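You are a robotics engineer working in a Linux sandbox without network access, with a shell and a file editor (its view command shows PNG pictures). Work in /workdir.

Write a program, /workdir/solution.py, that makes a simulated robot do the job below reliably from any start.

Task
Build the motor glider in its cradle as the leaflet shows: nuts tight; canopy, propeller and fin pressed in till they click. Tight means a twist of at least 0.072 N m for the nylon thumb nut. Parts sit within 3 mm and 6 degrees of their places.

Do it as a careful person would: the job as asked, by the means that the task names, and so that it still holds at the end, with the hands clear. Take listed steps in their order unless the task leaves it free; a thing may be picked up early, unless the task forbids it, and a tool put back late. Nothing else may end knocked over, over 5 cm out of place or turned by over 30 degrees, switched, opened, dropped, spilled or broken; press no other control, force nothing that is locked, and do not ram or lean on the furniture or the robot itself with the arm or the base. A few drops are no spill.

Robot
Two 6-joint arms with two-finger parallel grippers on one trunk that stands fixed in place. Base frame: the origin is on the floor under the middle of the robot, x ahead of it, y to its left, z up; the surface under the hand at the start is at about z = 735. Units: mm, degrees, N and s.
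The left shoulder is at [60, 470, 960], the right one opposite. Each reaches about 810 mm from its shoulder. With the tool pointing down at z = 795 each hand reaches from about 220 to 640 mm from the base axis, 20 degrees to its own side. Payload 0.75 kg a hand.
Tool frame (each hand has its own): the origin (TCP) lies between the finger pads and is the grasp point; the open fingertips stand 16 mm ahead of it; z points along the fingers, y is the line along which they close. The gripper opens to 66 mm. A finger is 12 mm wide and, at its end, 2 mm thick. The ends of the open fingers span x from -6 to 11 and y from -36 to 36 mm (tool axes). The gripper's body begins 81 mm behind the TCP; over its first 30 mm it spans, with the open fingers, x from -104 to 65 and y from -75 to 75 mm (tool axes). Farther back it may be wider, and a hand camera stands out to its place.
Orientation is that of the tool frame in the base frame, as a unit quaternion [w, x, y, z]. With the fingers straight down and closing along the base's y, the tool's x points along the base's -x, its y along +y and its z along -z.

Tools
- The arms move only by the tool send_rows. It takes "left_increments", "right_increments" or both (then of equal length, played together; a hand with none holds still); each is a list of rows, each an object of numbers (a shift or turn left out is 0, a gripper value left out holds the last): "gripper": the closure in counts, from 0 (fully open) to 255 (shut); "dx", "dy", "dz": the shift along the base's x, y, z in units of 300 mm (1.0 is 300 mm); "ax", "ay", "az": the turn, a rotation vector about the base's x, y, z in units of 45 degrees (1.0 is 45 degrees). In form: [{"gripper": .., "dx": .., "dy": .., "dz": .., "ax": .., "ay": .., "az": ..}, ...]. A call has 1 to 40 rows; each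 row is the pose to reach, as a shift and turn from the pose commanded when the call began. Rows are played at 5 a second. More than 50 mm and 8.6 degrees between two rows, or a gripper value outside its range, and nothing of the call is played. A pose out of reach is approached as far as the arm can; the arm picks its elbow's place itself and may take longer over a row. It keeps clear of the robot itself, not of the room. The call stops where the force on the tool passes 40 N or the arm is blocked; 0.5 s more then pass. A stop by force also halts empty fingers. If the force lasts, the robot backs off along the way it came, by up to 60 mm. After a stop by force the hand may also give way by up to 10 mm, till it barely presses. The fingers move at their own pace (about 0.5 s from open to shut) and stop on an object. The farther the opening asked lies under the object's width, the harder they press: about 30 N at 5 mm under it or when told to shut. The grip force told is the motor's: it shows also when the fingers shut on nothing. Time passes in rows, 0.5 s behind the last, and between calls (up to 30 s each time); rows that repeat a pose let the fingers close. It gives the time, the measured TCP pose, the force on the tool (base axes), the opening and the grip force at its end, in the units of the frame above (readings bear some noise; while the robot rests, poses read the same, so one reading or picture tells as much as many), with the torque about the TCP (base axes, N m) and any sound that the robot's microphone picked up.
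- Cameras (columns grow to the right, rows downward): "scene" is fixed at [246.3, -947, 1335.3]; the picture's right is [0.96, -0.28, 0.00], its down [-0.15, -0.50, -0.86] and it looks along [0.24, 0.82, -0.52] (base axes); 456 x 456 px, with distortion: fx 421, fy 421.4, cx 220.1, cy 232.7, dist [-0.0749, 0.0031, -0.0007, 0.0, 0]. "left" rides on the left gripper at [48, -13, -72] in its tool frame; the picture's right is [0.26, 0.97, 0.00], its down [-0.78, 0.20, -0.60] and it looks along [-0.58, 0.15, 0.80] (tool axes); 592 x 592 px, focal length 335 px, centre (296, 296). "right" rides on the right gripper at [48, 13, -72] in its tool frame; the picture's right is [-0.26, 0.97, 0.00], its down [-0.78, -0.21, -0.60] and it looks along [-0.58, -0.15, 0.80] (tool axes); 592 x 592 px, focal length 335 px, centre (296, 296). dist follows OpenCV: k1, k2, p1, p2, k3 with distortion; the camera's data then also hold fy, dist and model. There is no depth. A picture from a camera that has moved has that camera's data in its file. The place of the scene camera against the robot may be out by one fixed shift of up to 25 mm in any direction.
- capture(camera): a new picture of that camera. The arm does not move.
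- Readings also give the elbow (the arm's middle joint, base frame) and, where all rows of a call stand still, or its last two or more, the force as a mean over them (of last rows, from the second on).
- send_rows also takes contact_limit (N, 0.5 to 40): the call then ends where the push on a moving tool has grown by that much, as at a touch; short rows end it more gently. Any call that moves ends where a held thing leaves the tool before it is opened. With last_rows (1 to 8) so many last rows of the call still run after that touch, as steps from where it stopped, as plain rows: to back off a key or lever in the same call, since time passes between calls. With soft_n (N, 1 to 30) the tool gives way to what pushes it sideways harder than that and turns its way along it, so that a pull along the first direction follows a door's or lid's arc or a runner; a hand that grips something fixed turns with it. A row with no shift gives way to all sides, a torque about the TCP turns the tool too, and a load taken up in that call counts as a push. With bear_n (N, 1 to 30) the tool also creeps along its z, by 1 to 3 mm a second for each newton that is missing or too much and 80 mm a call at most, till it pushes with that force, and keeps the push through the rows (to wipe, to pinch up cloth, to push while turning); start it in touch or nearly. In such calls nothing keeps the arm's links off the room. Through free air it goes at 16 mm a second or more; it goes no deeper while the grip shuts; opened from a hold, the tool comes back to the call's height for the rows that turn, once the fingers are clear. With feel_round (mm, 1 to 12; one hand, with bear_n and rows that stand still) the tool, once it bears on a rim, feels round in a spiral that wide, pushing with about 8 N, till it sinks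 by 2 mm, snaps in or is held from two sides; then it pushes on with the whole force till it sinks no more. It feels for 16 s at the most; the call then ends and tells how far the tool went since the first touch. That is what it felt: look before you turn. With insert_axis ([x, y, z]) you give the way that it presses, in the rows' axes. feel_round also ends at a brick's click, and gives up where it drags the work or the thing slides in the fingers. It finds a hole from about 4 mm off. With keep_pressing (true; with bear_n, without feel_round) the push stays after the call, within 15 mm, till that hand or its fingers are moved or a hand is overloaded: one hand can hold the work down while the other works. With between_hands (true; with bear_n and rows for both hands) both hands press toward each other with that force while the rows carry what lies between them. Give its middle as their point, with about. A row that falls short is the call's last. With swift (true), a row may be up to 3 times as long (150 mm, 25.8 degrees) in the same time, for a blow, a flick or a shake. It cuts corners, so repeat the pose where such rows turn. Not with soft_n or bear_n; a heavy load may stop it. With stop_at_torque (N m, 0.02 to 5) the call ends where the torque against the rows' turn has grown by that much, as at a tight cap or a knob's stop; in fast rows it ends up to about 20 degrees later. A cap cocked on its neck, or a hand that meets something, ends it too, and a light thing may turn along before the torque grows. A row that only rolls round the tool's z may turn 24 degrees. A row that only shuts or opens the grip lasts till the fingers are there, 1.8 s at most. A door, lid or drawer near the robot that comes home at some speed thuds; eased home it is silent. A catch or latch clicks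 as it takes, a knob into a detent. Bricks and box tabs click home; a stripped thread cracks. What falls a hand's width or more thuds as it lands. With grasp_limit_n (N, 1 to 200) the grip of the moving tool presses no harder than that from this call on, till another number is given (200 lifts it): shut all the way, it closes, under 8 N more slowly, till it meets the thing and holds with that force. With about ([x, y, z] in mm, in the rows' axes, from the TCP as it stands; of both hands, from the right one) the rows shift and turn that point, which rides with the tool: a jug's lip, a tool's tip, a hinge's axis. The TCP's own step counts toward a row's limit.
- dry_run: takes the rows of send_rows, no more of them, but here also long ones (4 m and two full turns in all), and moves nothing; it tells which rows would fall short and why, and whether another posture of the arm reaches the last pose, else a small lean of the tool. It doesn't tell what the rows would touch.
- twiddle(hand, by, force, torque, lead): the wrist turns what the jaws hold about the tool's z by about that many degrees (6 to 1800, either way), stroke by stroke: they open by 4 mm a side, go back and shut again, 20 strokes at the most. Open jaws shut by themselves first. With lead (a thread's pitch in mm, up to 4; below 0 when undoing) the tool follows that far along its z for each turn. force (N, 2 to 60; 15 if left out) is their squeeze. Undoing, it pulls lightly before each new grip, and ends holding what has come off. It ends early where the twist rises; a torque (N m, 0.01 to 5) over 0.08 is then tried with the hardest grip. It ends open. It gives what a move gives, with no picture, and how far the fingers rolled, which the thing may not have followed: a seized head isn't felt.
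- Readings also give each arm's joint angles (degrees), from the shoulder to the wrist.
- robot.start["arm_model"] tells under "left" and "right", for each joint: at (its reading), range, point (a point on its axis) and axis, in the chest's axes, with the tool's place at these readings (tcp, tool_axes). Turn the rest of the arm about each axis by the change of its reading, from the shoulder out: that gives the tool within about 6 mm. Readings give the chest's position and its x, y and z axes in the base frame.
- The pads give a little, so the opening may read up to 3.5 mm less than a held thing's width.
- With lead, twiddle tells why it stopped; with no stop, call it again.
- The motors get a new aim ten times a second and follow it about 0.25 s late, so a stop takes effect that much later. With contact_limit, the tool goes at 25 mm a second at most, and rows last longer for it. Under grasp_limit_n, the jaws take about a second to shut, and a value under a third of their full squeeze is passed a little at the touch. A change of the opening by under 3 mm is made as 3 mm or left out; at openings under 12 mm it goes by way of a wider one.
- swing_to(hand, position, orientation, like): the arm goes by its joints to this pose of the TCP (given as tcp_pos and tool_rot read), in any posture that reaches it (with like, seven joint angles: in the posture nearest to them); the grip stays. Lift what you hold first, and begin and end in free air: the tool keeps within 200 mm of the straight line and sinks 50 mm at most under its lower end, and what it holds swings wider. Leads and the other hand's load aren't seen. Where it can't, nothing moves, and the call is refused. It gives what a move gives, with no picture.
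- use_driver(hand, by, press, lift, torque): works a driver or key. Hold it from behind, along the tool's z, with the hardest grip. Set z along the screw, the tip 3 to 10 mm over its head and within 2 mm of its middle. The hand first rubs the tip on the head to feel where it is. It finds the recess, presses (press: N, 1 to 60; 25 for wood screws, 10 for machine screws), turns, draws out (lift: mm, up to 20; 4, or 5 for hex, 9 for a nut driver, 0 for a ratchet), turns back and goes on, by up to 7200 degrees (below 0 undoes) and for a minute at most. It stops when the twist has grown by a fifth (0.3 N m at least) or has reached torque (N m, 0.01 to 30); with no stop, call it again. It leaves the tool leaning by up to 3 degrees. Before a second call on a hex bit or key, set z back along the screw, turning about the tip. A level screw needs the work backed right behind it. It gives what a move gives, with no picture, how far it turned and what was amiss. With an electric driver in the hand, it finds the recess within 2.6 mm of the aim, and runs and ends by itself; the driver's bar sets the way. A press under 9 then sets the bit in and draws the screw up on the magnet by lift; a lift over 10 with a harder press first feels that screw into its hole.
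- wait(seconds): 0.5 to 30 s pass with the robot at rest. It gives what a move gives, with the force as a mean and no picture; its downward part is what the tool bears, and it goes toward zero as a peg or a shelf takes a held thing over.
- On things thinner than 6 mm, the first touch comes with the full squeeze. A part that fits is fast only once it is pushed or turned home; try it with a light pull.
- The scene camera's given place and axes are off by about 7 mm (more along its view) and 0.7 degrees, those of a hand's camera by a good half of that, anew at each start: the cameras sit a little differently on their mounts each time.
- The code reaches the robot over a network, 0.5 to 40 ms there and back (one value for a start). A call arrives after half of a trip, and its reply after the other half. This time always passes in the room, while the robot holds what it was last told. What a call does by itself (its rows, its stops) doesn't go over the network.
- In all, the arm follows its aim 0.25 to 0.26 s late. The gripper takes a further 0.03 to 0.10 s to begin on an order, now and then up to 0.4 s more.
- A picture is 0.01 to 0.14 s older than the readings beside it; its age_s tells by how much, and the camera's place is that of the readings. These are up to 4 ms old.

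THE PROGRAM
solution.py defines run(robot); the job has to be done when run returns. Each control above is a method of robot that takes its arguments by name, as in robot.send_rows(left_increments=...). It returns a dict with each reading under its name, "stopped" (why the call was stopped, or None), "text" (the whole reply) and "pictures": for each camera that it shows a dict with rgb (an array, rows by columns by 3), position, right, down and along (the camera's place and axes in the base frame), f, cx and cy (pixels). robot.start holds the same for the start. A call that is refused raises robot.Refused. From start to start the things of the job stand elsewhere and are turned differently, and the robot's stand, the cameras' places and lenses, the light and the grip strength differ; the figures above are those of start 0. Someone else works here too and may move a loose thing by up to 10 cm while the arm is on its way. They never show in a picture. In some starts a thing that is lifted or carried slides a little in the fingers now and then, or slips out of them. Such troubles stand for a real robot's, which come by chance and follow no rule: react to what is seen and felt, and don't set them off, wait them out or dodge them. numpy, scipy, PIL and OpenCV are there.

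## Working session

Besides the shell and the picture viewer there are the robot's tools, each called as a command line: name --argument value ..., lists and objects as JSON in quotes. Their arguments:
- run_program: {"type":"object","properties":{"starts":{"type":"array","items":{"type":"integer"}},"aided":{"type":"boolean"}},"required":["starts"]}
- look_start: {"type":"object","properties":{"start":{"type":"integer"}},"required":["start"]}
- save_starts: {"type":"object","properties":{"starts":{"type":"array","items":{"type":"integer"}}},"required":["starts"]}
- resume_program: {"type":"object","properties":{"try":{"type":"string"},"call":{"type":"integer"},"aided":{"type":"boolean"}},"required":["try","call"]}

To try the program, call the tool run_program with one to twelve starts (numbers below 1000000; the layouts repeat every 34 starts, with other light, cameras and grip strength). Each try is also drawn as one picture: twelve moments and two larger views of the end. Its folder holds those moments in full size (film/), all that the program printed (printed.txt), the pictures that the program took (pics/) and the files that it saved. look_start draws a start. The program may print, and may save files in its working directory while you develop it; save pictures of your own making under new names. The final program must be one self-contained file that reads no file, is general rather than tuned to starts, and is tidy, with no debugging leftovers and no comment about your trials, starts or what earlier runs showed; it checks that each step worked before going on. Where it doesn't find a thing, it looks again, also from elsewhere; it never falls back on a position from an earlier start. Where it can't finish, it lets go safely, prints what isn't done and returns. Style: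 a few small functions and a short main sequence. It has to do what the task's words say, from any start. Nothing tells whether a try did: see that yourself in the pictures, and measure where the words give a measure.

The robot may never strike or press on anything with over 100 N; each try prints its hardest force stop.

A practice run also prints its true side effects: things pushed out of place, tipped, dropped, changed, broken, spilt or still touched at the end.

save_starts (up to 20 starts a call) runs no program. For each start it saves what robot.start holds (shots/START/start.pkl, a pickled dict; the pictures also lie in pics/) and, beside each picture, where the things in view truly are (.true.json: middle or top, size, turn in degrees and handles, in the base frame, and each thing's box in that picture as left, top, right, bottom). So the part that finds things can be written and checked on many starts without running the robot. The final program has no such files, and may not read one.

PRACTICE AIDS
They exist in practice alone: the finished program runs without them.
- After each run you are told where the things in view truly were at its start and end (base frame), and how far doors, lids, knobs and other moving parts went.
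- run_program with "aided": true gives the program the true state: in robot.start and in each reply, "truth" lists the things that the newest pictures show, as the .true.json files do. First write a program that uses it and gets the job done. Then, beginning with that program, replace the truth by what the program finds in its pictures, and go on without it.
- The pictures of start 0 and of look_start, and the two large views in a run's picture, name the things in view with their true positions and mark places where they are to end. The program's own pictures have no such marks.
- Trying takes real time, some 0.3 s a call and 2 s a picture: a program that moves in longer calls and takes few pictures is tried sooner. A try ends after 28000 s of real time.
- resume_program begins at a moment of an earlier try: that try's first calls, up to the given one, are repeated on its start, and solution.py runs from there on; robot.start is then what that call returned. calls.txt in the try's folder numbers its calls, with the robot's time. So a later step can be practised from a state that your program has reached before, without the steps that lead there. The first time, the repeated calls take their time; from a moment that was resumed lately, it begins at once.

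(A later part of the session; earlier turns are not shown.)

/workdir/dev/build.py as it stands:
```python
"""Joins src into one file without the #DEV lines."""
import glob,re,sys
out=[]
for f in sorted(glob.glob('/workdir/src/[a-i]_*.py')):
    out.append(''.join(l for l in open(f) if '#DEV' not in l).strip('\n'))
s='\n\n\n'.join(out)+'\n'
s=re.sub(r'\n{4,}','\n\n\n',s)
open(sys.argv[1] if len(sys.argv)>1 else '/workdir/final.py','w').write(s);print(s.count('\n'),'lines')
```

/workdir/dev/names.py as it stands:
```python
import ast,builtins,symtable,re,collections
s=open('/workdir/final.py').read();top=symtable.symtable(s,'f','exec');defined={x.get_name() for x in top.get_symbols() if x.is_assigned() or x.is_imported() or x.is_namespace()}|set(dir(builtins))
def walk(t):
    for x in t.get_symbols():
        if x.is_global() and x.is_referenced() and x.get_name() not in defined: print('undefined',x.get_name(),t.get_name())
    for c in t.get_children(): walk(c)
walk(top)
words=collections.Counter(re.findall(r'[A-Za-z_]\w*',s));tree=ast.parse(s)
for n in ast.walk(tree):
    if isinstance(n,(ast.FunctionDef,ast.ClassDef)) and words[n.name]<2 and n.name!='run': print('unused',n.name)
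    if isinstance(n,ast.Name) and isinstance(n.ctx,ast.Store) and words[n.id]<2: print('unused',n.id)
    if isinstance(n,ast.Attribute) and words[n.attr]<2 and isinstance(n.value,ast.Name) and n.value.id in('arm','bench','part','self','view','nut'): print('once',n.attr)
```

```bash
cd /workdir/dev; sed -i "s/\.py'/'/" e1.py; python e1.py; cd ..; sed -n '/def tailplane_pinches/,/def fin_pinches/p' src/e_kit.py; sed -n '/def poise/,/def press/p' src/h_job.py; python dev/build.py; python dev/names.py
```

```text
def tailplane_pinches():
    """Grips on its edges: deep ones for its holder, and shallow ones for when it lies on something."""
    grips = [grip for height, cost in ((-1, 0), (1.3, 1), (2.4, 2)) for grip in pinches(height * Z, Y, 59.3, range(-15, 16, 5), cost)]
    return grips + [grip for lean in range(-45, 46, 5) if abs(lean) > 15 for grip in pinches((1.3 + abs(lean) / 16) * Z, Y, 59.3, [lean], 3)]


def fin_pinches():
def poise(bench, arm):
    """Brings the held part exactly over its seat, to drop in when it is let go; tells whether it is there."""
    height, allowance = drop_height(arm), np.zeros(3)
    for attempt in range(14):
        arm.close_in(pose(allowance) @ holding(bench, arm, height), 8)
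        out, aside = offset(bench, arm)
        note('poise', out, aside, arm.force)  #DEV
        allowance = 0.4 * aside
        if norm(aside) < 0.5 + attempt / 25 and out < height + 1.5:
            return True
    return False


def press(bench, arm):
2491 lines
```

run_program --starts '[284,285,286,287,288,289,290,291,292,293,294,295]' --aided true

```text
start 284: the program ran to its end; ended at 176 s after 89 calls; force stops 0; side effects: none; picture: runs/054_start284/film.png
truly, at the start (base frame, mm): slim battery middle [570.0, 227.0, 757.0], turned 99.0 degrees; glider receiver middle [644.0, 411.0, 757.0], turned -14.0 degrees; tail servo middle [519.0, -136.0, 760.0], turned -105.0 degrees; tail servo middle [473.0, -438.0, 760.0], turned -106.0 degrees; glider wing middle [440.0, -20.0, 769.0], turned 0.0 degrees; glider tailplane middle [575.0, -304.0, 759.0], turned -90.0 degrees; glider canopy middle [651.0, 158.0, 759.0], turned 92.0 degrees; nylon thumb nut middle [703.0, 398.0, 753.0], turned 34.0 degrees; glider fin middle [655.0, -408.0, 789.0], turned -90.0 degrees; glider propeller middle [557.0, 361.0, 768.0], turned -180.0 degrees; glider fuselage middle [570.0, -24.0, 815.0], turned -90.0 degrees; blue project board middle [555.0, -20.0, 771.0], turned -90.0 degrees; carbon arm middle [299.0, 684.0, 952.0], turned 3.0 degrees
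truly, at the end (base frame, mm): slim battery middle [417.0, 228.0, 757.0], turned 102.0 degrees; glider receiver middle [484.0, 415.0, 757.0], turned -11.0 degrees; tail servo middle [384.0, -137.0, 760.0], turned -103.0 degrees; tail servo middle [355.0, -441.0, 760.0], turned -102.0 degrees; glider wing middle [299.0, -25.0, 769.0], turned 3.0 degrees; glider tailplane middle [434.0, -194.0, 813.0], turned -87.0 degrees; glider canopy middle [501.0, 163.0, 759.0], turned 95.0 degrees; nylon thumb nut middle [544.0, 404.0, 753.0], turned 36.0 degrees; nylon thumb nut middle [472.0, -59.0, 753.0], turned 59.0 degrees; glider fin middle [526.0, -402.0, 789.0], turned -87.0 degrees; glider propeller middle [395.0, 360.0, 768.0], turned -177.0 degrees; blue project board middle [412.0, -20.0, 771.0], turned -87.0 degrees; glider fuselage middle [427.0, -22.0, 815.0], turned -88.0 degrees; carbon arm middle [299.0, 684.0, 952.0], turned 3.0 degrees; racing drone middle [508.0, 781.0, 963.0], turned -2.0 degrees

start 285: the program ran to its end; ended at 149 s after 66 calls; force stops 0; side effects: none; picture: runs/054_start285/film.png
truly, at the start (base frame, mm): slim battery middle [530.0, 205.0, 757.0], turned -87.0 degrees; tail servo middle [470.0, -449.0, 760.0], turned 24.0 degrees; tail servo middle [396.0, -353.0, 760.0], turned -161.0 degrees; glider wing middle [440.0, -20.0, 769.0], turned 0.0 degrees; glider tailplane middle [575.0, -304.0, 759.0], turned -90.0 degrees; nylon thumb nut middle [730.0, -481.0, 741.0], turned -105.0 degrees; glider fin middle [655.0, -408.0, 789.0], turned -90.0 degrees; glider propeller middle [557.0, 361.0, 768.0], turned -180.0 degrees; carbon arm middle [299.0, 684.0, 952.0], turned 3.0 degrees; drone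 prop middle [163.0, 718.0, 953.0], turned 8.0 degrees; racing drone middle [508.0, 781.0, 963.0], turned -2.0 degrees; drone prop middle [696.0, 709.0, 953.0], turned -7.0 degrees; glider fuselage middle [570.0, -24.0, 815.0], turned -90.0 degrees; blue project board middle [555.0, -20.0, 771.0], turned -90.0 degrees
truly, at the end (base frame, mm): slim battery middle [390.0, 205.0, 757.0], turned -85.0 degrees; glider receiver middle [493.0, 348.0, 757.0], turned -143.0 degrees; tail servo middle [352.0, -451.0, 760.0], turned 26.0 degrees; tail servo middle [275.0, -357.0, 760.0], turned -159.0 degrees; glider wing middle [307.0, -23.0, 769.0], turned 2.0 degrees; glider tailplane middle [441.0, -195.0, 813.0], turned -88.0 degrees; glider canopy middle [480.0, 189.0, 759.0], turned 109.0 degrees; nylon thumb nut middle [569.0, 378.0, 753.0], turned -144.0 degrees; nylon thumb nut middle [730.0, -481.0, 741.0], turned -105.0 degrees; glider fin middle [529.0, -403.0, 789.0], turned -88.0 degrees; glider propeller middle [410.0, 361.0, 768.0], turned -178.0 degrees; blue project board middle [421.0, -19.0, 771.0], turned -88.0 degrees; glider fuselage middle [435.0, -23.0, 815.0], turned -88.0 degrees; carbon arm middle [299.0, 684.0, 952.0], turned 3.0 degrees; racing drone middle [508.0, 781.0, 963.0], turned -2.0 degrees; drone prop middle [163.0, 718.0, 953.0], turned 8.0 degrees

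start 286: the program ran to its end; ended at 130 s after 62 calls; force stops 0; side effects: none; picture: runs/054_start286/film.png
truly, at the start (base frame, mm): slim battery middle [506.0, 94.0, 757.0], turned -77.0 degrees; glider receiver middle [716.0, 421.0, 757.0], turned -118.0 degrees; tail servo middle [552.0, -360.0, 760.0], turned -107.0 degrees; tail servo middle [556.0, -428.0, 760.0], turned 144.0 degrees; glider wing middle [440.0, -20.0, 769.0], turned 0.0 degrees; glider tailplane middle [575.0, -304.0, 759.0], turned -90.0 degrees; glider canopy middle [604.0, 223.0, 759.0], turned -48.0 degrees; nylon thumb nut middle [655.0, 104.0, 753.0], turned -8.0 degrees; glider fin middle [655.0, -408.0, 789.0], turned -90.0 degrees; glider propeller middle [557.0, 361.0, 768.0], turned -180.0 degrees; glider fuselage middle [570.0, -24.0, 815.0], turned -90.0 degrees; blue project board middle [555.0, -20.0, 771.0], turned -90.0 degrees
truly, at the end (base frame, mm): slim battery middle [372.0, 91.0, 757.0], turned -75.0 degrees; glider receiver middle [571.0, 424.0, 757.0], turned -116.0 degrees; tail servo middle [434.0, -361.0, 760.0], turned -105.0 degrees; tail servo middle [441.0, -429.0, 760.0], turned 147.0 degrees; glider wing middle [310.0, -25.0, 769.0], turned 2.0 degrees; glider tailplane middle [445.0, -197.0, 813.0], turned -88.0 degrees; glider canopy middle [466.0, 223.0, 759.0], turned -46.0 degrees; nylon thumb nut middle [511.0, 36.0, 753.0], turned 31.0 degrees; nylon thumb nut middle [520.0, 106.0, 753.0], turned -6.0 degrees; glider fin middle [533.0, -406.0, 789.0], turned -88.0 degrees; glider propeller middle [413.0, 359.0, 768.0], turned -178.0 degrees; blue project board middle [424.0, -22.0, 771.0], turned -88.0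 degrees; glider fuselage middle [439.0, -25.0, 815.0], turned -88.0 degrees

start 287: the program ran to its end; ended at 151 s after 71 calls; force stops 0; side effects: pb glider is still touched; gl tail is still touched; picture: runs/054_start287/film.png
truly, at the start (base frame, mm): slim battery middle [442.0, 362.0, 757.0], turned -124.0 degrees; glider receiver middle [594.0, 455.0, 742.0], turned 23.0 degrees; tail servo middle [414.0, -291.0, 760.0], turned 151.0 degrees; tail servo middle [531.0, -429.0, 760.0], turned 132.0 degrees; glider wing middle [440.0, -20.0, 769.0], turned 0.0 degrees; glider tailplane middle [575.0, -304.0, 759.0], turned -90.0 degrees; glider canopy middle [617.0, 275.0, 759.0], turned -75.0 degrees; glider fin middle [655.0, -408.0, 789.0], turned -90.0 degrees; glider propeller middle [557.0, 361.0, 768.0], turned -180.0 degrees; glider fuselage middle [570.0, -24.0, 815.0], turned -90.0 degrees; blue project board middle [555.0, -20.0, 771.0], turned -90.0 degrees
truly, at the end (base frame, mm): slim battery middle [295.0, 359.0, 757.0], turned -122.0 degrees; tail servo middle [294.0, -295.0, 760.0], turned 153.0 degrees; tail servo middle [416.0, -428.0, 760.0], turned 134.0 degrees; glider wing middle [308.0, -23.0, 769.0], turned 2.0 degrees; glider tailplane middle [415.0, -194.0, 803.0], turned -101.0 degrees; glider canopy middle [473.0, 279.0, 759.0], turned -73.0 degrees; nylon thumb nut middle [496.0, 92.0, 753.0], turned 19.0 degrees; nylon thumb nut middle [488.0, -143.0, 753.0], turned -2.0 degrees; glider fin middle [533.0, -402.0, 789.0], turned -88.0 degrees; glider propeller middle [408.0, 361.0, 768.0], turned -178.0 degrees; blue project board middle [422.0, -19.0, 771.0], turned -88.0 degrees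; glider fuselage middle [437.0, -21.0, 815.0], turned -87.0 degrees; carbon arm middle [299.0, 684.0, 952.0], turned 3.0 degrees; racing drone middle [508.0, 781.0, 963.0], turned -2.0 degrees; drone prop middle [163.0, 718.0, 953.0], turned 8.0 degrees
install: the tailplane is not seen in its seat
install: the hand does not get there

start 288: the program ran to its end; ended at 290 s after 132 calls; force stops 0; side effects: none; picture: runs/054_start288/film.png
truly, at the start (base frame, mm): slim battery middle [531.0, 462.0, 743.0], turned -7.0 degrees; glider receiver middle [602.0, 263.0, 757.0], turned -107.0 degrees; tail servo middle [413.0, -413.0, 760.0], turned -97.0 degrees; tail servo middle [565.0, -429.0, 760.0], turned -99.0 degrees; glider wing middle [440.0, -20.0, 769.0], turned 0.0 degrees; glider tailplane middle [575.0, -304.0, 759.0], turned -90.0 degrees; glider canopy middle [730.0, 410.0, 759.0], turned -70.0 degrees; nylon thumb nut middle [664.0, 418.0, 753.0], turned -57.0 degrees; nylon thumb nut middle [598.0, -226.0, 753.0], turned 169.0 degrees; glider fin middle [655.0, -408.0, 789.0], turned -90.0 degrees; glider propeller middle [557.0, 361.0, 768.0], turned -180.0 degrees; glider fuselage middle [570.0, -24.0, 815.0], turned -90.0 degrees; blue project board middle [555.0, -20.0, 771.0], turned -90.0 degrees
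truly, at the end (base frame, mm): glider receiver middle [449.0, 265.0, 757.0], turned -105.0 degrees; tail servo middle [290.0, -419.0, 760.0], turned -94.0 degrees; tail servo middle [442.0, -428.0, 760.0], turned -96.0 degrees; glider wing middle [297.0, -25.0, 769.0], turned 2.0 degrees; glider tailplane middle [433.0, -196.0, 813.0], turned -88.0 degrees; glider canopy middle [584.0, 415.0, 753.0], turned -80.0 degrees; nylon thumb nut middle [465.0, -224.0, 753.0], turned 171.0 degrees; glider fin middle [527.0, -403.0, 789.0], turned -88.0 degrees; glider propeller middle [397.0, 360.0, 768.0], turned -178.0 degrees; blue project board middle [411.0, -20.0, 771.0], turned -88.0 degrees; glider fuselage middle [425.0, -24.0, 815.0], turned -88.0 degrees; racing drone middle [508.0, 781.0, 963.0], turned -2.0 degrees; drone prop middle [163.0, 718.0, 953.0], turned 8.0 degrees; drone prop middle [696.0, 709.0, 953.0], turned -7.0 degrees
install: the tailplane does not go in

start 289: the program ran to its end; ended at 276 s after 124 calls; force stops 0; side effects: none; picture: runs/054_start289/film.png
truly, at the start (base frame, mm): slim battery middle [495.0, 419.0, 757.0], turned -10.0 degrees; tail servo middle [421.0, -333.0, 760.0], turned 83.0 degrees; tail servo middle [370.0, -250.0, 760.0], turned -91.0 degrees; glider wing middle [440.0, -20.0, 769.0], turned 0.0 degrees; glider tailplane middle [575.0, -304.0, 759.0], turned -90.0 degrees; glider canopy middle [665.0, 265.0, 759.0], turned -90.0 degrees; nylon thumb nut middle [742.0, -463.0, 753.0], turned 175.0 degrees; glider fin middle [655.0, -408.0, 789.0], turned -90.0 degrees; glider propeller middle [557.0, 361.0, 768.0], turned -180.0 degrees; carbon arm middle [299.0, 684.0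, 952.0], turned 3.0 degrees; racing drone middle [508.0, 781.0, 963.0], turned -2.0 degrees; drone prop middle [696.0, 709.0, 953.0], turned -7.0 degrees
truly, at the end (base frame, mm): slim battery middle [348.0, 417.0, 757.0], turned -8.0 degrees; glider receiver middle [502.0, 197.0, 757.0], turned 91.0 degrees; tail servo middle [302.0, -337.0, 760.0], turned 85.0 degrees; tail servo middle [248.0, -256.0, 760.0], turned -88.0 degrees; glider wing middle [308.0, -24.0, 769.0], turned 2.0 degrees; glider tailplane middle [444.0, -195.0, 813.0], turned -88.0 degrees; glider canopy middle [523.0, 269.0, 759.0], turned -88.0 degrees; nylon thumb nut middle [628.0, -455.0, 753.0], turned 177.0 degrees; glider fin middle [537.0, -403.0, 789.0], turned -88.0 degrees; glider propeller middle [409.0, 360.0, 768.0], turned -178.0 degrees; blue project board middle [422.0, -20.0, 771.0], turned -88.0 degrees; glider fuselage middle [438.0, -23.0, 815.0], turned -88.0 degrees; carbon arm middle [299.0, 684.0, 952.0], turned 3.0 degrees; racing drone middle [508.0, 781.0, 963.0], turned -2.0 degrees; drone prop middle [163.0, 718.0, 953.0], turned 8.0 degrees
install: the tailplane does not go in

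start 290: the program ran to its end; ended at 138 s after 66 calls; force stops 0; side effects: none; picture: runs/054_start290/film.png
truly, at the start (base frame, mm): slim battery middle [403.0, 231.0, 757.0], turned -133.0 degrees; glider receiver middle [646.0, 320.0, 757.0], turned 161.0 degrees; tail servo middle [480.0, -250.0, 760.0], turned 34.0 degrees; tail servo middle [374.0, -555.0, 742.0], turned -16.0 degrees; glider wing middle [390.0, -70.0, 769.0], turned 0.0 degrees; glider tailplane middle [525.0, -354.0, 759.0], turned -90.0 degrees; glider canopy middle [556.0, 218.0, 759.0], turned 42.0 degrees; nylon thumb nut middle [631.0, 391.0, 742.0], turned -176.0 degrees; nylon thumb nut middle [598.0, 113.0, 753.0], turned 122.0 degrees; glider fin middle [605.0, -458.0, 789.0], turned -90.0 degrees; glider propeller middle [507.0, 311.0, 768.0], turned -180.0 degrees; glider fuselage middle [520.0, -74.0, 815.0], turned -90.0 degrees; blue project board middle [505.0, -70.0, 771.0], turned -90.0 degrees
truly, at the end (base frame, mm): slim battery middle [332.0, 232.0, 757.0], turned -132.0 degrees; glider receiver middle [573.0, 325.0, 757.0], turned 162.0 degrees; tail servo middle [416.0, -247.0, 760.0], turned 35.0 degrees; tail servo middle [374.0, -555.0, 742.0], turned -16.0 degrees; glider wing middle [321.0, -69.0, 769.0], turned 1.0 degrees; glider tailplane middle [452.0, -244.0, 813.0], turned -89.0 degrees; glider canopy middle [484.0, 221.0, 759.0], turned 43.0 degrees; nylon thumb nut middle [527.0, 117.0, 753.0], turned 123.0 degrees; glider fin middle [540.0, -453.0, 789.0], turned -89.0 degrees; glider propeller middle [429.0, 312.0, 768.0], turned -179.0 degrees; blue project board middle [434.0, -68.0, 771.0], turned -89.0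 degrees; glider fuselage middle [449.0, -72.0, 815.0], turned -89.0 degrees; racing drone middle [458.0, 731.0, 963.0], turned -2.0 degrees; drone prop middle [646.0, 659.0, 953.0], turned -7.0 degrees; drone prop middle [760.0, 664.0, 953.0], turned 1.0 degrees

start 291: the program ran to its end; ended at 122 s after 64 calls; force stops 0; side effects: none; picture: runs/054_start291/film.png
truly, at the start (base frame, mm): slim battery middle [444.0, 276.0, 757.0], turned -84.0 degrees; glider receiver middle [618.0, 287.0, 757.0], turned -82.0 degrees; tail servo middle [455.0, -369.0, 760.0], turned -135.0 degrees; tail servo middle [450.0, -277.0, 760.0], turned 89.0 degrees; glider wing middle [440.0, -20.0, 769.0], turned 0.0 degrees; glider tailplane middle [575.0, -304.0, 759.0], turned -90.0 degrees; glider canopy middle [739.0, 421.0, 753.0], turned -45.0 degrees; nylon thumb nut middle [623.0, 250.0, 753.0], turned 110.0 degrees; nylon thumb nut middle [740.0, -420.0, 753.0], turned 44.0 degrees; glider fin middle [655.0, -408.0, 789.0], turned -90.0 degrees; glider propeller middle [557.0, 361.0, 768.0], turned -180.0 degrees; glider fuselage middle [570.0, -24.0, 815.0], turned -90.0 degrees; blue project board middle [555.0, -20.0, 771.0], turned -90.0 degrees
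truly, at the end (base frame, mm): slim battery middle [305.0, 274.0, 757.0], turned -82.0 degrees; glider receiver middle [479.0, 290.0, 757.0], turned -80.0 degrees; tail servo middle [338.0, -370.0, 760.0], turned -133.0 degrees; tail servo middle [330.0, -279.0, 760.0], turned 91.0 degrees; glider wing middle [310.0, -22.0, 769.0], turned 2.0 degrees; glider tailplane middle [446.0, -194.0, 813.0], turned -88.0 degrees; nylon thumb nut middle [485.0, 254.0, 753.0], turned 112.0 degrees; nylon thumb nut middle [625.0, -412.0, 753.0], turned 46.0 degrees; glider fin middle [532.0, -403.0, 789.0], turned -88.0 degrees; glider propeller middle [413.0, 361.0, 768.0], turned -178.0 degrees; blue project board middle [424.0, -19.0, 771.0], turned -88.0 degrees; glider fuselage middle [440.0, -22.0, 815.0], turned -88.0 degrees; racing drone middle [508.0, 781.0, 963.0], turned -2.0 degrees

start 292: the program ran to its end; ended at 77 s after 44 calls; force stops 0; side effects: none; picture: runs/054_start292/film.png
truly, at the start (base frame, mm): slim battery middle [444.0, 194.0, 757.0], turned -66.0 degrees; glider receiver middle [674.0, 330.0, 742.0], turned 93.0 degrees; tail servo middle [423.0, -212.0, 760.0], turned -149.0 degrees; tail servo middle [453.0, -532.0, 748.0], turned 101.0 degrees; glider wing middle [340.0, -70.0, 769.0], turned 0.0 degrees; glider tailplane middle [475.0, -354.0, 759.0], turned -90.0 degrees; glider canopy middle [542.0, 21.0, 759.0], turned 105.0 degrees; nylon thumb nut middle [532.0, 232.0, 753.0], turned -156.0 degrees; nylon thumb nut middle [545.0, -538.0, 742.0], turned 180.0 degrees; glider fin middle [555.0, -458.0, 789.0], turned -90.0 degrees; glider propeller middle [457.0, 311.0, 768.0], turned -180.0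 degrees; glider fuselage middle [470.0, -74.0, 815.0], turned -90.0 degrees; blue project board middle [455.0, -70.0, 771.0], turned -90.0 degrees
truly, at the end (base frame, mm): slim battery middle [444.0, 194.0, 757.0], turned -66.0 degrees; glider receiver middle [674.0, 330.0, 742.0], turned 93.0 degrees; tail servo middle [423.0, -212.0, 760.0], turned -149.0 degrees; tail servo middle [453.0, -532.0, 748.0], turned 101.0 degrees; glider wing middle [340.0, -70.0, 769.0], turned 0.0 degrees; glider tailplane middle [468.0, -246.0, 813.0], turned -90.0 degrees; glider canopy middle [542.0, 21.0, 759.0], turned 105.0 degrees; nylon thumb nut middle [532.0, 232.0, 753.0], turned -156.0 degrees; nylon thumb nut middle [545.0, -538.0, 742.0], turned 180.0 degrees; glider fin middle [555.0, -458.0, 789.0], turned -90.0 degrees; glider propeller middle [457.0, 310.0, 768.0], turned -180.0 degrees; blue project board middle [455.0, -70.0, 771.0], turned -90.0 degrees; glider fuselage middle [469.0, -74.0, 815.0], turned -90.0 degrees; racing drone middle [408.0, 731.0, 963.0], turned -2.0 degrees; drone prop middle [596.0, 659.0, 953.0], turned -7.0 degrees

start 293: the program ran to its end; ended at 144 s after 67 calls; force stops 0; side effects: none; picture: runs/054_start293/film.png
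truly, at the start (base frame, mm): slim battery middle [522.0, 193.0, 757.0], turned 9.0 degrees; glider receiver middle [665.0, 413.0, 757.0], turned 125.0 degrees; tail servo middle [388.0, -280.0, 760.0], turned -73.0 degrees; tail servo middle [519.0, -445.0, 760.0], turned -16.0 degrees; glider wing middle [440.0, -20.0, 769.0], turned 0.0 degrees; glider tailplane middle [575.0, -304.0, 759.0], turned -90.0 degrees; glider canopy middle [618.0, 268.0, 759.0], turned -39.0 degrees; nylon thumb nut middle [613.0, 182.0, 753.0], turned 79.0 degrees; nylon thumb nut middle [651.0, 103.0, 753.0], turned 169.0 degrees; glider fin middle [655.0, -408.0, 789.0], turned -90.0 degrees; glider propeller middle [557.0, 361.0, 768.0], turned -180.0 degrees; glider fuselage middle [570.0, -24.0, 815.0], turned -90.0 degrees; blue project board middle [555.0, -20.0, 771.0], turned -90.0 degrees
truly, at the end (base frame, mm): slim battery middle [376.0, 191.0, 757.0], turned 11.0 degrees; glider receiver middle [511.0, 416.0, 757.0], turned 127.0 degrees; tail servo middle [259.0, -286.0, 760.0], turned -71.0 degrees; tail servo middle [395.0, -447.0, 760.0], turned -13.0 degrees; glider wing middle [301.0, -25.0, 769.0], turned 2.0 degrees; glider tailplane middle [436.0, -197.0, 813.0], turned -88.0 degrees; glider canopy middle [469.0, 269.0, 759.0], turned -37.0 degrees; nylon thumb nut middle [467.0, 183.0, 753.0], turned 81.0 degrees; nylon thumb nut middle [508.0, 106.0, 753.0], turned 171.0 degrees; glider fin middle [523.0, -405.0, 789.0], turned -88.0 degrees; glider propeller middle [403.0, 359.0, 768.0], turned -178.0 degrees; blue project board middle [414.0, -21.0, 771.0], turned -88.0 degrees; glider fuselage middle [430.0, -25.0, 815.0], turned -88.0 degrees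; carbon arm middle [299.0, 684.0, 952.0], turned 3.0 degrees; racing drone middle [508.0, 781.0, 963.0], turned -2.0 degrees

start 294: the program ran to its end; ended at 260 s after 122 calls; force stops 0; side effects: none; picture: runs/054_start294/film.png
truly, at the start (base frame, mm): slim battery middle [548.0, 395.0, 757.0], turned -156.0 degrees; glider receiver middle [777.0, 498.0, 742.0], turned -86.0 degrees; tail servo middle [417.0, -211.0, 760.0], turned -173.0 degrees; tail servo middle [522.0, -347.0, 760.0], turned -63.0 degrees; glider wing middle [440.0, 80.0, 769.0], turned 0.0 degrees; glider tailplane middle [575.0, -204.0, 759.0], turned -90.0 degrees; glider canopy middle [627.0, 326.0, 759.0], turned 89.0 degrees; nylon thumb nut middle [723.0, 265.0, 753.0], turned -150.0 degrees; nylon thumb nut middle [667.0, 203.0, 753.0], turned 86.0 degrees; glider fin middle [655.0, -308.0, 789.0], turned -90.0 degrees; glider propeller middle [557.0, 461.0, 768.0], turned -180.0 degrees; glider fuselage middle [570.0, 76.0, 815.0], turned -90.0 degrees; blue project board middle [555.0, 80.0, 771.0], turned -90.0 degrees
truly, at the end (base frame, mm): slim battery middle [433.0, 393.0, 757.0], turned -159.0 degrees; glider receiver middle [777.0, 498.0, 742.0], turned -86.0 degrees; tail servo middle [278.0, -207.0, 760.0], turned -175.0 degrees; tail servo middle [378.0, -347.0, 760.0], turned -65.0 degrees; glider wing middle [312.0, 83.0, 769.0], turned -2.0 degrees; glider tailplane middle [435.0, -97.0, 813.0], turned -92.0 degrees; glider canopy middle [509.0, 321.0, 759.0], turned 86.0 degrees; nylon thumb nut middle [602.0, 257.0, 753.0], turned -152.0 degrees; nylon thumb nut middle [544.0, 197.0, 753.0], turned 84.0 degrees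; glider fin middle [506.0, -312.0, 789.0], turned -92.0 degrees; glider propeller middle [442.0, 458.0, 768.0], turned 178.0 degrees; blue project board middle [426.0, 79.0, 771.0], turned -92.0 degrees; glider fuselage middle [441.0, 75.0, 815.0], turned -92.0 degrees; carbon arm middle [299.0, 784.0, 952.0], turned 3.0 degrees
install: the tailplane does not go in

start 295: the program ran to its end; ended at 76 s after 44 calls; force stops 0; side effects: none; picture: runs/054_start295/film.png
truly, at the start (base frame, mm): slim battery middle [466.0, 218.0, 757.0], turned -42.0 degrees; glider receiver middle [564.0, 186.0, 757.0], turned 136.0 degrees; tail servo middle [262.0, -227.0, 760.0], turned -71.0 degrees; tail servo middle [355.0, -347.0, 760.0], turned 51.0 degrees; glider wing middle [340.0, -70.0, 769.0], turned 0.0 degrees; glider tailplane middle [475.0, -354.0, 759.0], turned -90.0 degrees; glider canopy middle [543.0, 33.0, 759.0], turned 106.0 degrees; nylon thumb nut middle [525.0, 142.0, 753.0], turned 167.0 degrees; nylon thumb nut middle [537.0, -204.0, 753.0], turned -2.0 degrees; glider fin middle [555.0, -458.0, 789.0], turned -90.0 degrees; glider propeller middle [457.0, 311.0, 768.0], turned -180.0 degrees; glider fuselage middle [470.0, -74.0, 815.0], turned -90.0 degrees; blue project board middle [455.0, -70.0, 771.0], turned -90.0 degrees
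truly, at the end (base frame, mm): slim battery middle [466.0, 218.0, 757.0], turned -42.0 degrees; glider receiver middle [564.0, 186.0, 757.0], turned 136.0 degrees; tail servo middle [262.0, -227.0, 760.0], turned -71.0 degrees; tail servo middle [355.0, -347.0, 760.0], turned 51.0 degrees; glider wing middle [340.0, -70.0, 769.0], turned 0.0 degrees; glider tailplane middle [471.0, -245.0, 813.0], turned -90.0 degrees; glider canopy middle [543.0, 33.0, 759.0], turned 106.0 degrees; nylon thumb nut middle [537.0, -204.0, 753.0], turned -2.0 degrees; glider fin middle [555.0, -458.0, 789.0], turned -90.0 degrees; glider propeller middle [457.0, 311.0, 768.0], turned -180.0 degrees; blue project board middle [455.0, -70.0, 771.0], turned -90.0 degrees; glider fuselage middle [471.0, -73.0, 815.0], turned -90.0 degrees; carbon arm middle [199.0, 634.0, 952.0], turned 3.0 degrees; drone prop middle [596.0, 659.0, 953.0], turned -7.0 degrees; racing drone middle [408.0, 731.0, 963.0], turned -2.0 degrees
```

```bash
cd /workdir; for s in 284 285 286 287 288 289 290 291 292 293 294 295; do echo "== $s"; grep -h "PLAN\|gripped\| load \|offset\|RESULT\|TROUBLE\|seated" runs/054_start$s/log.txt | cut -c1-170 | head -24; grep -c poise runs/054_start$s/log.txt; done
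```

```text
== 284
36 72s v10 PLAN tailplane right 6 True 0.00 0.00 [ 15. -176. 68.]
45 92s v12 gripped 50.70 5.70 59.30 [1.2 1.2 0.2] [-0.8 -0.8 2. ]
46 92s v13 load tailplane [(328, 340)] [-0.2 -0.6 1.1 -1.8 -0.5 -1. ]
50 100s v14 load tailplane [(240, 339), (241, 339)] [ 0.1 0.1 -0.4 0.2 -0.2 0.1]
50 100s v14 offset 43.13 [-2.4 42.1 0. ] [ 0.2 -9.7 0.3]
79 155s v20 load tailplane [(262, 339)] [-0. -0. -0. 0.1 0.1 0.1]
79 155s v20 offset 35.04 [-8. 41.6 0. ] [-1.2 0.3 0.2]
82 162s v21 load tailplane [(303, 332)] [ 0.2 0. 2.7 -0. -0.4 0.6]
82 162s v21 offset 7.54 [-0.2 -0.3 0. ] [ 0.1 -0.9 -0.8]
89 176s v22 seated tailplane (306, 331) (306, 331) [-0.7 -0. 0. -0.3 -0.6 0.2]
89 176s v22 RESULT tailplane True 0 [ -2. -172.1 64. 69. 0. 1. ]
3
== 285
39 88s v10 PLAN tailplane right 6 True 0.00 0.00 [ 15. -176. 68.]
48 109s v12 gripped 47.80 5.10 59.30 [ 1.3 -0.4 -1.3] [-2.5 -0.5 1.1]
49 109s v13 load tailplane [(327, 338)] [-0.4 -0.4 0.6 -0.9 -0.2 -0.2]
53 117s v14 load tailplane [(236, 335), (240, 334)] [-0.2 0. 0.1 0.2 -0.4 -0. ]
53 117s v14 offset 41.05 [ 1.5 41.2 0. ] [-0.5 -0.7 -0. ]
58 131s v15 load tailplane [(319, 335)] [ 0.4 -0. -0.3 -0.2 0. 0. ]
58 131s v15 offset 11.80 [-1.6 0.6 0. ] [ 0.1 -0.2 -0.3]
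66 148s v16 seated tailplane (305, 331) (305, 331) [ 0. 0.1 0.1 -0.2 -0.2 -0.3]
66 148s v16 RESULT tailplane True 0 [ -0. -172.1 64. 69. 0. 0. ]
4
== 286
37 78s v10 PLAN tailplane right 6 True 0.00 0.00 [ 15. -176. 68.]
45 95s v12 gripped 47.60 4.50 59.30 [-1.1 -1.4 -0.7] [-1.3 0.7 3.2]
46 95s v13 load tailplane [(325, 325)] [ 0.5 -0.4 0. -0.5 -0.2 0.3]
50 103s v14 load tailplane [(234, 329), (234, 328)] [-0.4 -0. 0.3 0.3 -0.7 0. ]
50 103s v14 offset 41.12 [ 3.8 42. 0. ] [-0.8 -0.8 0.1]
53 110s v15 load tailplane [(301, 329)] [ 0.1 -0. 0.1 0.1 -0.1 -0. ]
53 110s v15 offset 12.07 [ 0.3 -0.7 0. ] [-0. -0.3 0. ]
62 130s v16 seated tailplane (304, 329) (304, 329) [-0.1 0.1 -0.1 -0.2 0.1 -0.2]
62 130s v16 RESULT tailplane True 0 [ -0. -172.1 64. 69. 0. 0. ]
5
== 287
35 68s v10 PLAN tailplane right 6 True 0.00 0.00 [ 15. -176. 68.]
43 85s v12 gripped 48.10 7.10 59.30 [-1.2 -1.4 -1.1] [-0.8 -0.5 1.6]
44 85s v13 load tailplane [(330, 350)] [ 0.3 -0.6 0.9 -1.4 -0.4 -0.1]
48 93s v14 load tailplane [(235, 337), (241, 337)] [ 0.6 0.1 -0.6 0. -0.4 -0. ]
48 93s v14 offset 42.27 [ 3.8 45.1 0. ] [-0.3 -0.8 0. ]
51 100s v15 load tailplane [(313, 337)] [-0.1 -0. -0.1 -0.4 0.1 0. ]
51 100s v15 offset 11.12 [-0.8 0.6 0. ] [ 0.3 -0. 0.1]
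56 109s v16 seated tailplane (13, 331) (27, 330) [-0.1 0.3 -0. 0.1 0. -1.6]
58 111s v17 seated tailplane (4, 138) (28, 152) [ -1.4 -1.5 4.6 -2.5 -3.3 -10.5]
60 114s v18 seated tailplane (25, 143) (47, 150) [-3.3 -2.7 5.6 0.8 4.6 7.6]
60 114s v18 TROUBLE install the tailplane is not seen in its seat
64 124s v20 PLAN tailplane right 5 True 41.40 5.18 [ 15.6 -175.3 68.1]
71 151s v22 TROUBLE install the hand does not get there
71 151s v22 RESULT tailplane False 1 [ -28. -172.1 0. 113. 39. -14. ]
1
== 288
36 72s v10 PLAN tailplane right 6 True 0.00 0.00 [ 15. -176. 68.]
45 93s v12 gripped 47.90 5.40 59.30 [-0.7 -0.6 0.1] [-0.9 -2.1 1.5]
46 93s v13 load tailplane [(328, 328)] [-0.9 -0.5 0.9 -0.2 -0.4 -0.1]
50 101s v14 load tailplane [(238, 327), (238, 327)] [ 0.1 0.1 -0.3 0.2 -0.2 0. ]
50 101s v14 offset 39.65 [ 4.8 44.6 0. ] [-0.7 -0.6 0. ]
53 108s v15 load tailplane [(307, 327)] [ 0. -0. 0.1 0.1 -0. 0. ]
53 108s v15 offset 6.79 [4.6 4.5 0. ] [-0.4 20.1 -0.1]
71 150s v17 load tailplane [(191, 327), (191, 328)] [ 0. -0. -0.1 -0.1 -0. 0.1]
71 150s v17 offset 43.85 [-7.1 38.1 0. ] [ 0.1 -20. 0.2]
74 158s v18 load tailplane [(310, 327)] [ 0. 0. 0.1 0.1 0. -0. ]
74 158s v18 offset 7.18 [4. 6. 0.] [-0.6 20.3 -0.2]
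90 198s v19 TROUBLE install the tailplane does not go in
93 203s v20 load tailplane [(326, 328)] [ 0.1 -0. 0.1 0. 0. 0. ]
101 219s v20 PLAN tailplane right 9 True 5.15 15.15 [ 8. -182.2 71. ]
109 236s v22 gripped 48.00 5.20 59.30 [1.1 0.2 0.1] [0.1 0.5 3.1]
110 236s v23 load tailplane [(329, 330)] [-0.5 0.3 1.2 -0.7 -0.3 0.1]
113 241s v24 load tailplane [(276, 328)] [ 0.3 0.1 -0.4 -0.1 0.5 0. ]
113 241s v24 offset 44.95 [-5.8 39. 0. ] [ -0. -21.3 0.1]
116 249s v25 load tailplane [(258, 328)] [-0. 0. -0.2 0.1 -0.2 -0. ]
116 249s v25 offset 10.31 [-1.1 -0.9 0. ] [-0.5 0.4 -0.1]
132 290s v26 seated tailplane (245, 320) (245, 320) [-0. -0.2 0.2 -0.2 -0. -0.4]
132 290s v26 RESULT tailplane True 1 [ 2. -172.2 64. 69. 0. 0. ]
40
== 289
35 75s v10 PLAN tailplane right 6 True 0.00 0.00 [ 15. -176. 68.]
44 96s v12 gripped 47.50 4.10 59.30 [ 0.7 -0.5 -0.7] [-0.1 -0.4 3.2]
45 96s v13 load tailplane [(319, 328)] [-1.2 -0.4 0.6 -0.5 -0.3 0.3]
49 104s v14 load tailplane [(238, 329), (240, 328)] [-0.2 0. -0.2 0.1 -0.4 0.1]
49 104s v14 offset 40.64 [ 2.7 43.9 0. ] [-0.5 -0.6 0.1]
52 111s v15 load tailplane [(308, 329)] [ 0.3 -0. 0.1 -0. -0.2 -0.1]
52 111s v15 offset 7.68 [ 4.1 -1.6 0. ] [ 0.1 19.3 0. ]
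70 154s v17 load tailplane [(191, 329), (196, 329)] [-0.2 0. -0.1 -0.1 0.2 0.1]
70 154s v17 offset 44.82 [-6.7 46.3 0. ] [ -0.1 -19.7 -0.2]
73 161s v18 load tailplane [(312, 328)] [ 0.3 -0. 0.1 0.1 -0.2 -0.1]
73 161s v18 offset 10.85 [ 3.7 -0.5 0. ] [ 0.1 19.4 -0.1]
89 202s v19 TROUBLE install the tailplane does not go in
92 206s v20 load tailplane [(318, 328)] [ 0.1 -0. 0. 0. 0. 0. ]
100 223s v20 PLAN tailplane right 9 True 5.06 15.15 [ 10. -175. 67.3]
110 248s v22 gripped 48.30 4.20 59.30 [ 1.1 0.2 -1.9] [0.9 0.1 5.3]
111 248s v23 load tailplane [(323, 327)] [ 0.5 0.3 1. -1.1 -0.1 0.3]
114 253s v24 load tailplane [(284, 326)] [ 0.4 0.1 -0.8 0.3 0.5 0. ]
114 253s v24 offset 42.17 [-2.7 43.7 0. ] [ 0.1 -21.4 -0.1]
117 260s v25 load tailplane [(260, 326)] [-0. 0. -0. 0.1 -0. -0. ]
117 260s v25 offset 10.53 [0.6 0.5 0. ] [ 0. -0.2 0.2]
124 276s v26 seated tailplane (243, 307) (244, 307) [ 0.2 -0.4 0. -0. -0.1 -0.3]
124 276s v26 RESULT tailplane True 1 [ -0. -172.1 64. 69. 0. 0. ]
31
== 290
38 76s v11 PLAN tailplane right 6 True 0.00 0.00 [ 15. -176. 68.]
47 96s v13 gripped 47.10 4.70 59.30 [ 1.5 -0.2 0.7] [0. 1.1 0.3]
48 96s v14 load tailplane [(340, 342)] [-2.4 -0.4 0.3 -0.2 -0.4 0.2]
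52 105s v15 load tailplane [(241, 335), (240, 335)] [-0.1 0. 2.4 -0.1 -0.4 0. ]
52 105s v15 offset 39.69 [ 3.9 42.5 0. ] [-0.3 -0.3 0. ]
55 112s v16 load tailplane [(314, 335)] [ 0.1 -0. 0.2 0.2 -0.1 -0. ]
55 112s v16 offset 9.37 [-1.4 -1.1 0. ] [-0.4 -0.4 0.1]
66 138s v17 seated tailplane (306, 332) (306, 332) [-0.1 0.2 -0.1 -0.2 0.2 0.1]
66 138s v17 RESULT tailplane True 0 [ -0. -172. 64. 69. 0. 0.]
7
== 291
41 76s v13 PLAN tailplane right 6 True 0.00 0.00 [ 15. -176. 68.]
49 92s v15 gripped 47.90 4.90 59.30 [ 1.7 0.6 -0.8] [-0.1 0.4 0.5]
50 92s v16 load tailplane [(342, 342)] [-2.8 -0.5 1. 0.2 -0.3 0.1]
54 100s v17 load tailplane [(234, 339), (235, 338)] [-0.2 0.1 0.1 0.1 -0.6 -0. ]
54 100s v17 offset 40.45 [ 3.3 40.7 0. ] [-0.4 -0.8 -0.4]
57 107s v18 load tailplane [(319, 339)] [ 0. -0.1 0.1 0.1 -0. 0. ]
57 107s v18 offset 11.90 [1.9 1.3 0. ] [ 0.2 -0.4 0. ]
64 122s v19 seated tailplane (296, 326) (297, 327) [ 0.4 -0.2 -0.1 -0.1 0.2 -0.2]
64 122s v19 RESULT tailplane True 0 [ -0. -172.1 64. 69. 0. 0. ]
3
== 292
21 29s v7 PLAN tailplane right 6 True 0.00 0.00 [ 15. -176. 68.]
30 49s v9 gripped 47.60 5.60 59.30 [ 1.2 0.2 -1. ] [-1.5 -0.6 2. ]
31 49s v10 load tailplane [(320, 333)] [-0.2 -0.5 0.7 -0.4 -0.3 0. ]
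34 54s v11 load tailplane [(247, 345), (246, 345)] [ 0.2 0.1 -0.4 -0.2 -0.7 0. ]
34 54s v11 offset 39.89 [ 5.2 42.9 0. ] [-0. -0.8 0.1]
37 61s v12 load tailplane [(316, 343)] [ 0. -0. 0.1 -0. -0. 0. ]
37 61s v12 offset 11.27 [-0.1 -0.5 0. ] [-0.1 -0.3 -0.1]
44 77s v13 seated tailplane (308, 334) (308, 334) [-0.8 -0.3 0. -0.3 -0.6 -0.2]
44 77s v13 RESULT tailplane True 0 [ -1. -172. 64. 69. 0. 0.]
3
== 293
37 77s v10 PLAN tailplane right 6 True 0.00 0.00 [ 15. -176. 68.]
46 98s v12 gripped 48.60 4.10 59.30 [ 1. -1.2 0.3] [0.3 0.1 0.8]
47 98s v13 load tailplane [(325, 328)] [-1.1 -0.5 1.1 0.1 -0.5 0.2]
51 106s v14 load tailplane [(243, 326), (242, 325)] [ 0.1 0.1 -0.4 0. -0.1 0.1]
51 106s v14 offset 41.71 [ 2.8 44.9 0. ] [-0.3 -0.4 -0.2]
54 112s v15 load tailplane [(299, 325)] [ 0. -0. 0.1 0. -0. -0. ]
54 112s v15 offset 11.74 [1. 0.2 0. ] [ 0. -0.6 0.1]
67 144s v16 seated tailplane (299, 325) (300, 326) [ 0.5 0.1 -0.2 -0.2 0. 0.1]
67 144s v16 RESULT tailplane True 0 [ -0. -172.1 64. 69. 0. 0. ]
9
== 294
35 71s v10 PLAN tailplane right 6 True 0.00 0.00 [ 15. -176. 68.]
43 87s v12 gripped 49.90 5.70 59.30 [-0.2 -1. -0.3] [ 0. -0.6 3.3]
44 87s v13 load tailplane [(347, 356)] [ 0.1 -0.4 0.3 -2.1 -0.2 0.3]
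48 95s v14 load tailplane [(255, 347), (263, 350)] [-0.1 0.1 -0.2 0.4 -0.5 -0. ]
48 95s v14 offset 41.64 [ 5.8 46.6 0. ] [-0.3 -1.1 0.2]
51 102s v15 load tailplane [(320, 349)] [ 0. -0. 0.1 0.3 -0. 0. ]
51 102s v15 offset 9.41 [6.4 0.1 0. ] [-0. 19.5 -0.2]
69 144s v17 load tailplane [(212, 348), (212, 348)] [ 0. 0. -0.1 -0. -0. 0. ]
69 144s v17 offset 45.21 [-8. 49. 0.] [ 0.7 -19.9 0.2]
72 151s v18 load tailplane [(323, 347)] [ 0. -0. 0.1 0.2 0. -0. ]
72 151s v18 offset 8.98 [ 4. -0.9 0. ] [-0.2 19.8 -0.1]
88 192s v19 TROUBLE install the tailplane does not go in
91 196s v20 load tailplane [(341, 348)] [ 0.1 -0. 0. -0. 0. 0. ]
99 213s v20 PLAN tailplane right 11 True 10.06 10.09 [ 9.2 -176.5 68.4]
108 233s v22 gripped 49.90 4.00 59.30 [-0.2 -0.7 -0.7] [-0.3 -0.6 4.1]
109 233s v23 load tailplane [(344, 352)] [ 0. 0.3 0.6 -1.3 -0.2 0.2]
112 238s v24 load tailplane [(285, 347)] [ 0.1 0. -0.2 0. 0.1 -0. ]
112 238s v24 offset 45.94 [-1.6 46. 0. ] [ 0.3 -21.4 0. ]
115 245s v25 load tailplane [(250, 348), (252, 348)] [-0. 0. -0. 0.1 -0.1 -0. ]
115 245s v25 offset 10.00 [-0.2 0.4 0. ] [0.1 0.2 0. ]
122 260s v26 seated tailplane (235, 318) (234, 318) [ 0.1 0.2 -0.2 -0.1 0.2 -0.3]
122 260s v26 RESULT tailplane True 1 [ 0. -172.1 64. 69. 0. 0. ]
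31
== 295
21 30s v7 PLAN tailplane right 6 True 0.00 0.00 [ 15. -176. 68.]
29 47s v9 gripped 50.10 4.10 59.30 [-1.6 -0.9 -0.8] [-1. -0.1 1.7]
30 47s v10 load tailplane [(323, 364)] [-0.5 -0.5 0.1 -3.5 -0.4 -0.3]
33 52s v11 load tailplane [(254, 359), (257, 348)] [-0.1 0.1 -0.4 0.7 -0.2 0.1]
33 52s v11 offset 41.41 [ 3.4 41.6 0. ] [-1.4 -0.1 0.2]
36 59s v12 load tailplane [(321, 348)] [-0. -0. 0.1 0.6 -0. 0. ]
36 59s v12 offset 11.88 [0.4 0.4 0. ] [-0.3 -1. 0. ]
44 76s v13 seated tailplane (316, 342) (316, 342) [ 0.1 0.3 -0.2 -0.2 0.1 0.1]
44 76s v13 RESULT tailplane True 0 [ 0. -172. 64. 69. 0. 0.]
4
```

```bash
cd /workdir; for s in 284 285 286 287 288 289 294; do echo "== $s"; grep -h " glider \|along\|slid back\|tamp" runs/054_start$s/log.txt | cut -c1-170 | head -14; done; cat dev/gl.py; cat dev/sv.py | head -40
```

```text
== 284
50 100s v14 glider [(61, 124), (94, 118)] [ 3.8 1.2 -1.1 -0.6 9. -0.2]
53 108s v15 glider [(125, 184), (182, 184)] [ 2.5 -0.3 0.7 -0.1 11.2 0. ]
59 121s v16 tamp 5 [-1.1 1.5 -7.7] [-1.2 1.6 3.9]
64 127s v17 glider [(99, 182), (183, 185)] [-0.5 7.3 0. -0. 0.1 0. ]
66 129s v18 glider [(123, 127)] [-0.5 7.6 0. 0. 0.1 -0. ]
74 146s v18 slid back 7.57
76 148s v19 glider [(181, 182)] [-0.2 0.4 -0. 0. 0. -0.5]
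79 155s v20 glider [(64, 105)] [-1.3 0.4 -0.1 0. -0.1 -0. ]
82 162s v21 glider [(23, 41)] [-1.7 0.5 -0.2 -0. 0.4 0.1]
89 176s v22 glider [(47, 60)] [-1.6 0.5 -0.2 -0. 0.7 0. ]
== 285
53 117s v14 glider [(119, 119)] [ 0.7 -0. -0. 0. -0.3 0. ]
58 131s v15 glider [(27, 31)] [ 0.4 -0. 0. 0. -0.1 -0. ]
66 148s v16 glider [(48, 52)] [-0.9 -0.7 -0.2 -0. 0.2 0. ]
== 286
50 103s v14 glider [(120, 120)] [ 0.4 0. 0. 0. -0.3 -0. ]
53 110s v15 glider [(22, 22)] [ 0.1 0. 0. 0. -0. -0. ]
62 130s v16 glider [(31, 35)] [ 0.1 -0.8 -0.1 -0. -0.1 -0. ]
== 287
48 93s v14 glider [(123, 124)] [-0.8 -0.7 -0.1 0. -0.4 0. ]
51 100s v15 glider [(18, 31)] [-1. -0.6 -0.1 -0. 0.2 0.1]
56 109s v16 glider [(42, 42)] [ 0.3 0.4 0.2 0. -0.2 -0.1]
58 111s v17 glider [(51, 51)] [ 0.6 0.7 0.1 0. -0.2 0. ]
60 114s v18 glider [(13, 13)] [ 0.6 0.7 0.1 0. -0.2 -0. ]
== 288
50 101s v14 glider [(127, 128)] [-0.7 -0.6 0.2 -0. -0. 0. ]
53 108s v15 glider [(12, 20), (81, 84)] [ -7.3 -6.2 3.5 0.2 -20.1 -0.1]
69 149s v16 along [ 0.5 -0.7 12.1] (39, 40) (0, 0) [ 0.5 -0.7 12.1 0. 0. 0. ]
71 150s v17 glider [(82, 122), (116, 116)] [-0.8 -0.5 0. 0. -0.2 0. ]
74 158s v18 glider [(8, 17), (76, 86)] [ -7. -6.2 2.7 0.3 -20.1 -0. ]
90 198s v19 along [-1.8 -2.4 9.5] (39, 39) (0, 2) [-1.8 -2.4 9.5 0. 0. 0. ]
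113 241s v24 glider [(104, 134), (134, 134)] [-0.6 -0.7 0.2 0. 0.2 -0. ]
116 249s v25 glider [(41, 41)] [-0.6 -0.7 0.1 0. 0.3 0.1]
132 290s v26 glider [(73, 73)] [-0.1 -0.8 -0. 0. 0.1 0.3]
== 289
49 104s v14 glider [(121, 125)] [ 0.6 -0.1 -0. 0. -0.5 0. ]
52 111s v15 glider [(9, 18), (61, 85)] [ -6.1 1.3 2.5 -0. -20. -0. ]
68 152s v16 along [-0.9 -1.9 9.7] (36, 36) (0, 5) [-0.9 -1.9 9.7 0. 0. 0. ]
70 154s v17 glider [(119, 121)] [ 0.6 0. -0.1 -0. -0.4 -0. ]
73 161s v18 glider [(10, 20), (61, 89)] [ -5. 1. -0.5 0. -20.1 -0. ]
89 202s v19 along [-0.3 -0.1 9.3] (31, 31) (0, 0) [-0.3 -0.1 9.3 0. 0. 0. ]
114 253s v24 glider [(71, 71)] [ 0.9 -0.1 -0. -0. 0.1 0. ]
117 260s v25 glider [(51, 51)] [ 0.7 -0.2 -0. -0. 0.3 -0.1]
124 276s v26 glider [(77, 79)] [ 0.9 -0.4 -0.1 0. 0.2 0.1]
== 294
48 95s v14 glider [(114, 125)] [ 0.7 -0.2 -0. -0. -0.4 0.1]
51 102s v15 glider [(13, 35), (63, 104)] [ -6.2 0.9 2.3 -0. -20. 0.1]
67 142s v16 along [ 0.7 -1.8 8.5] (42, 42) (0, 22) [ 0.7 -1.8 8.5 0. 0. 0. ]
69 144s v17 glider [(114, 119), (112, 119)] [ 0.7 -0.7 -0. -0. -0.4 0. ]
72 151s v18 glider [(12, 29), (61, 97)] [ -5.9 -0.5 0.7 -0. -20.1 0.1]
88 192s v19 along [ 1.1 -0.3 9.4] (39, 39) (0, 19) [ 1.1 -0.3 9.4 0. 0. 0. ]
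112 238s v24 glider [(94, 96)] [ 1. -0.8 -0.1 -0. 0.2 0.1]
115 245s v25 glider [(62, 62)] [ 0.8 -0.9 -0.1 -0. 0.3 -0.1]
122 260s v26 glider [(79, 79)] [ 1.4 -0.3 -0. 0. -0.1 0.1]
import sys,time;from harness import *
from i_main import *
a_geom.HOOKS[:]=[]
def load(run,v):
    d=pickle.load(open('/workdir/runs/%s/v%03d.pkl'%(run,v),'rb'));B=restore(d['state']);arm=[a for a in B.arms if a.side==d['side']][0]
    view=View(d['pic'],d['camera']);view.hand=arm.hand;view.mat_colour=arm.mat_colour;S['truth']=d['truth'];return B,arm,view
if __name__=='__main__':
  for v in map(int,sys.argv[2:]):
    B,arm,view=load(sys.argv[1],v);others=[t for t in screens(B,arm) if t[0] is not B.glider];point=seat_at(B,arm.load,10)[:3,3] if arm.load else apply(arm.tool,PINCH)
    print(v,arm.side,B.fuselage[:3,3],truth('fusel')[0][0]);t=time.time()
    for y in range(0,33,4):
        f=view.fit(B.glider,moved(FUSELAGE_HOME,y*Y),spread(.7,2,2,.5,.7,.2),others,(10,5,3,2),point);print('  ',y,f[2:],between(FUSELAGE_HOME,f[0],point)[:3],end='')
    print('\n',time.time()-t)
"""sv.py run v1 v2 ...: draws logged views with the model edges (state of the next view's dump if it exists)"""
from dv import *
from harness import restore
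from h_job import *
def rd(r): return sorted(glob.glob(f'/workdir/runs/{r}*'))[0]
def load(r,i):
    d=pickle.load(open(rd(r)+'/v%03d.pkl'%i,'rb'));B=restore(d['state']);arm=B.arms[d['side']=='right'];return B,arm,View(d['pic'],d['camera']),d
if __name__=='__main__':
    ims=[];A=sys.argv[2:];size=int(A.pop(0)[1:]) if A[0][0]=='s' else 592
    for a in A:
        i,*f=a.split(':');B,arm,v,d=load(sys.argv[1],int(i));items=[(FUSELAGE,FUSELAGE_HOME if 'h' in f else B.fuselage),arm.hand]+[((squashed(arm),arm.tool@arm.hold) if p is arm.load else (p.shape,p.frame)) for p in B.parts if p.frame is not None]
        box=None
        for z in f:
            if z.isdigit(): w=int(z);c=v.project(apply(arm.tool,PINCH+(0,0,8)));x0,y0=np.clip(c-w/2,0,592-w).astype(int);box=(x0,y0,w,w)
        ims.append(lab(draw(v,[] if 'n' in f else items,box=box or (0,0,592,592),size=size,gam=.8),a))
    n=min(len(ims),max(1,1500//size));ims+=[0*ims[0]]*(-len(ims)%n)
    cv2.imwrite('/workdir/pics/m.png',np.vstack([np.hstack(ims[i:i+n]) for i in range(0,len(ims),n)]))
```

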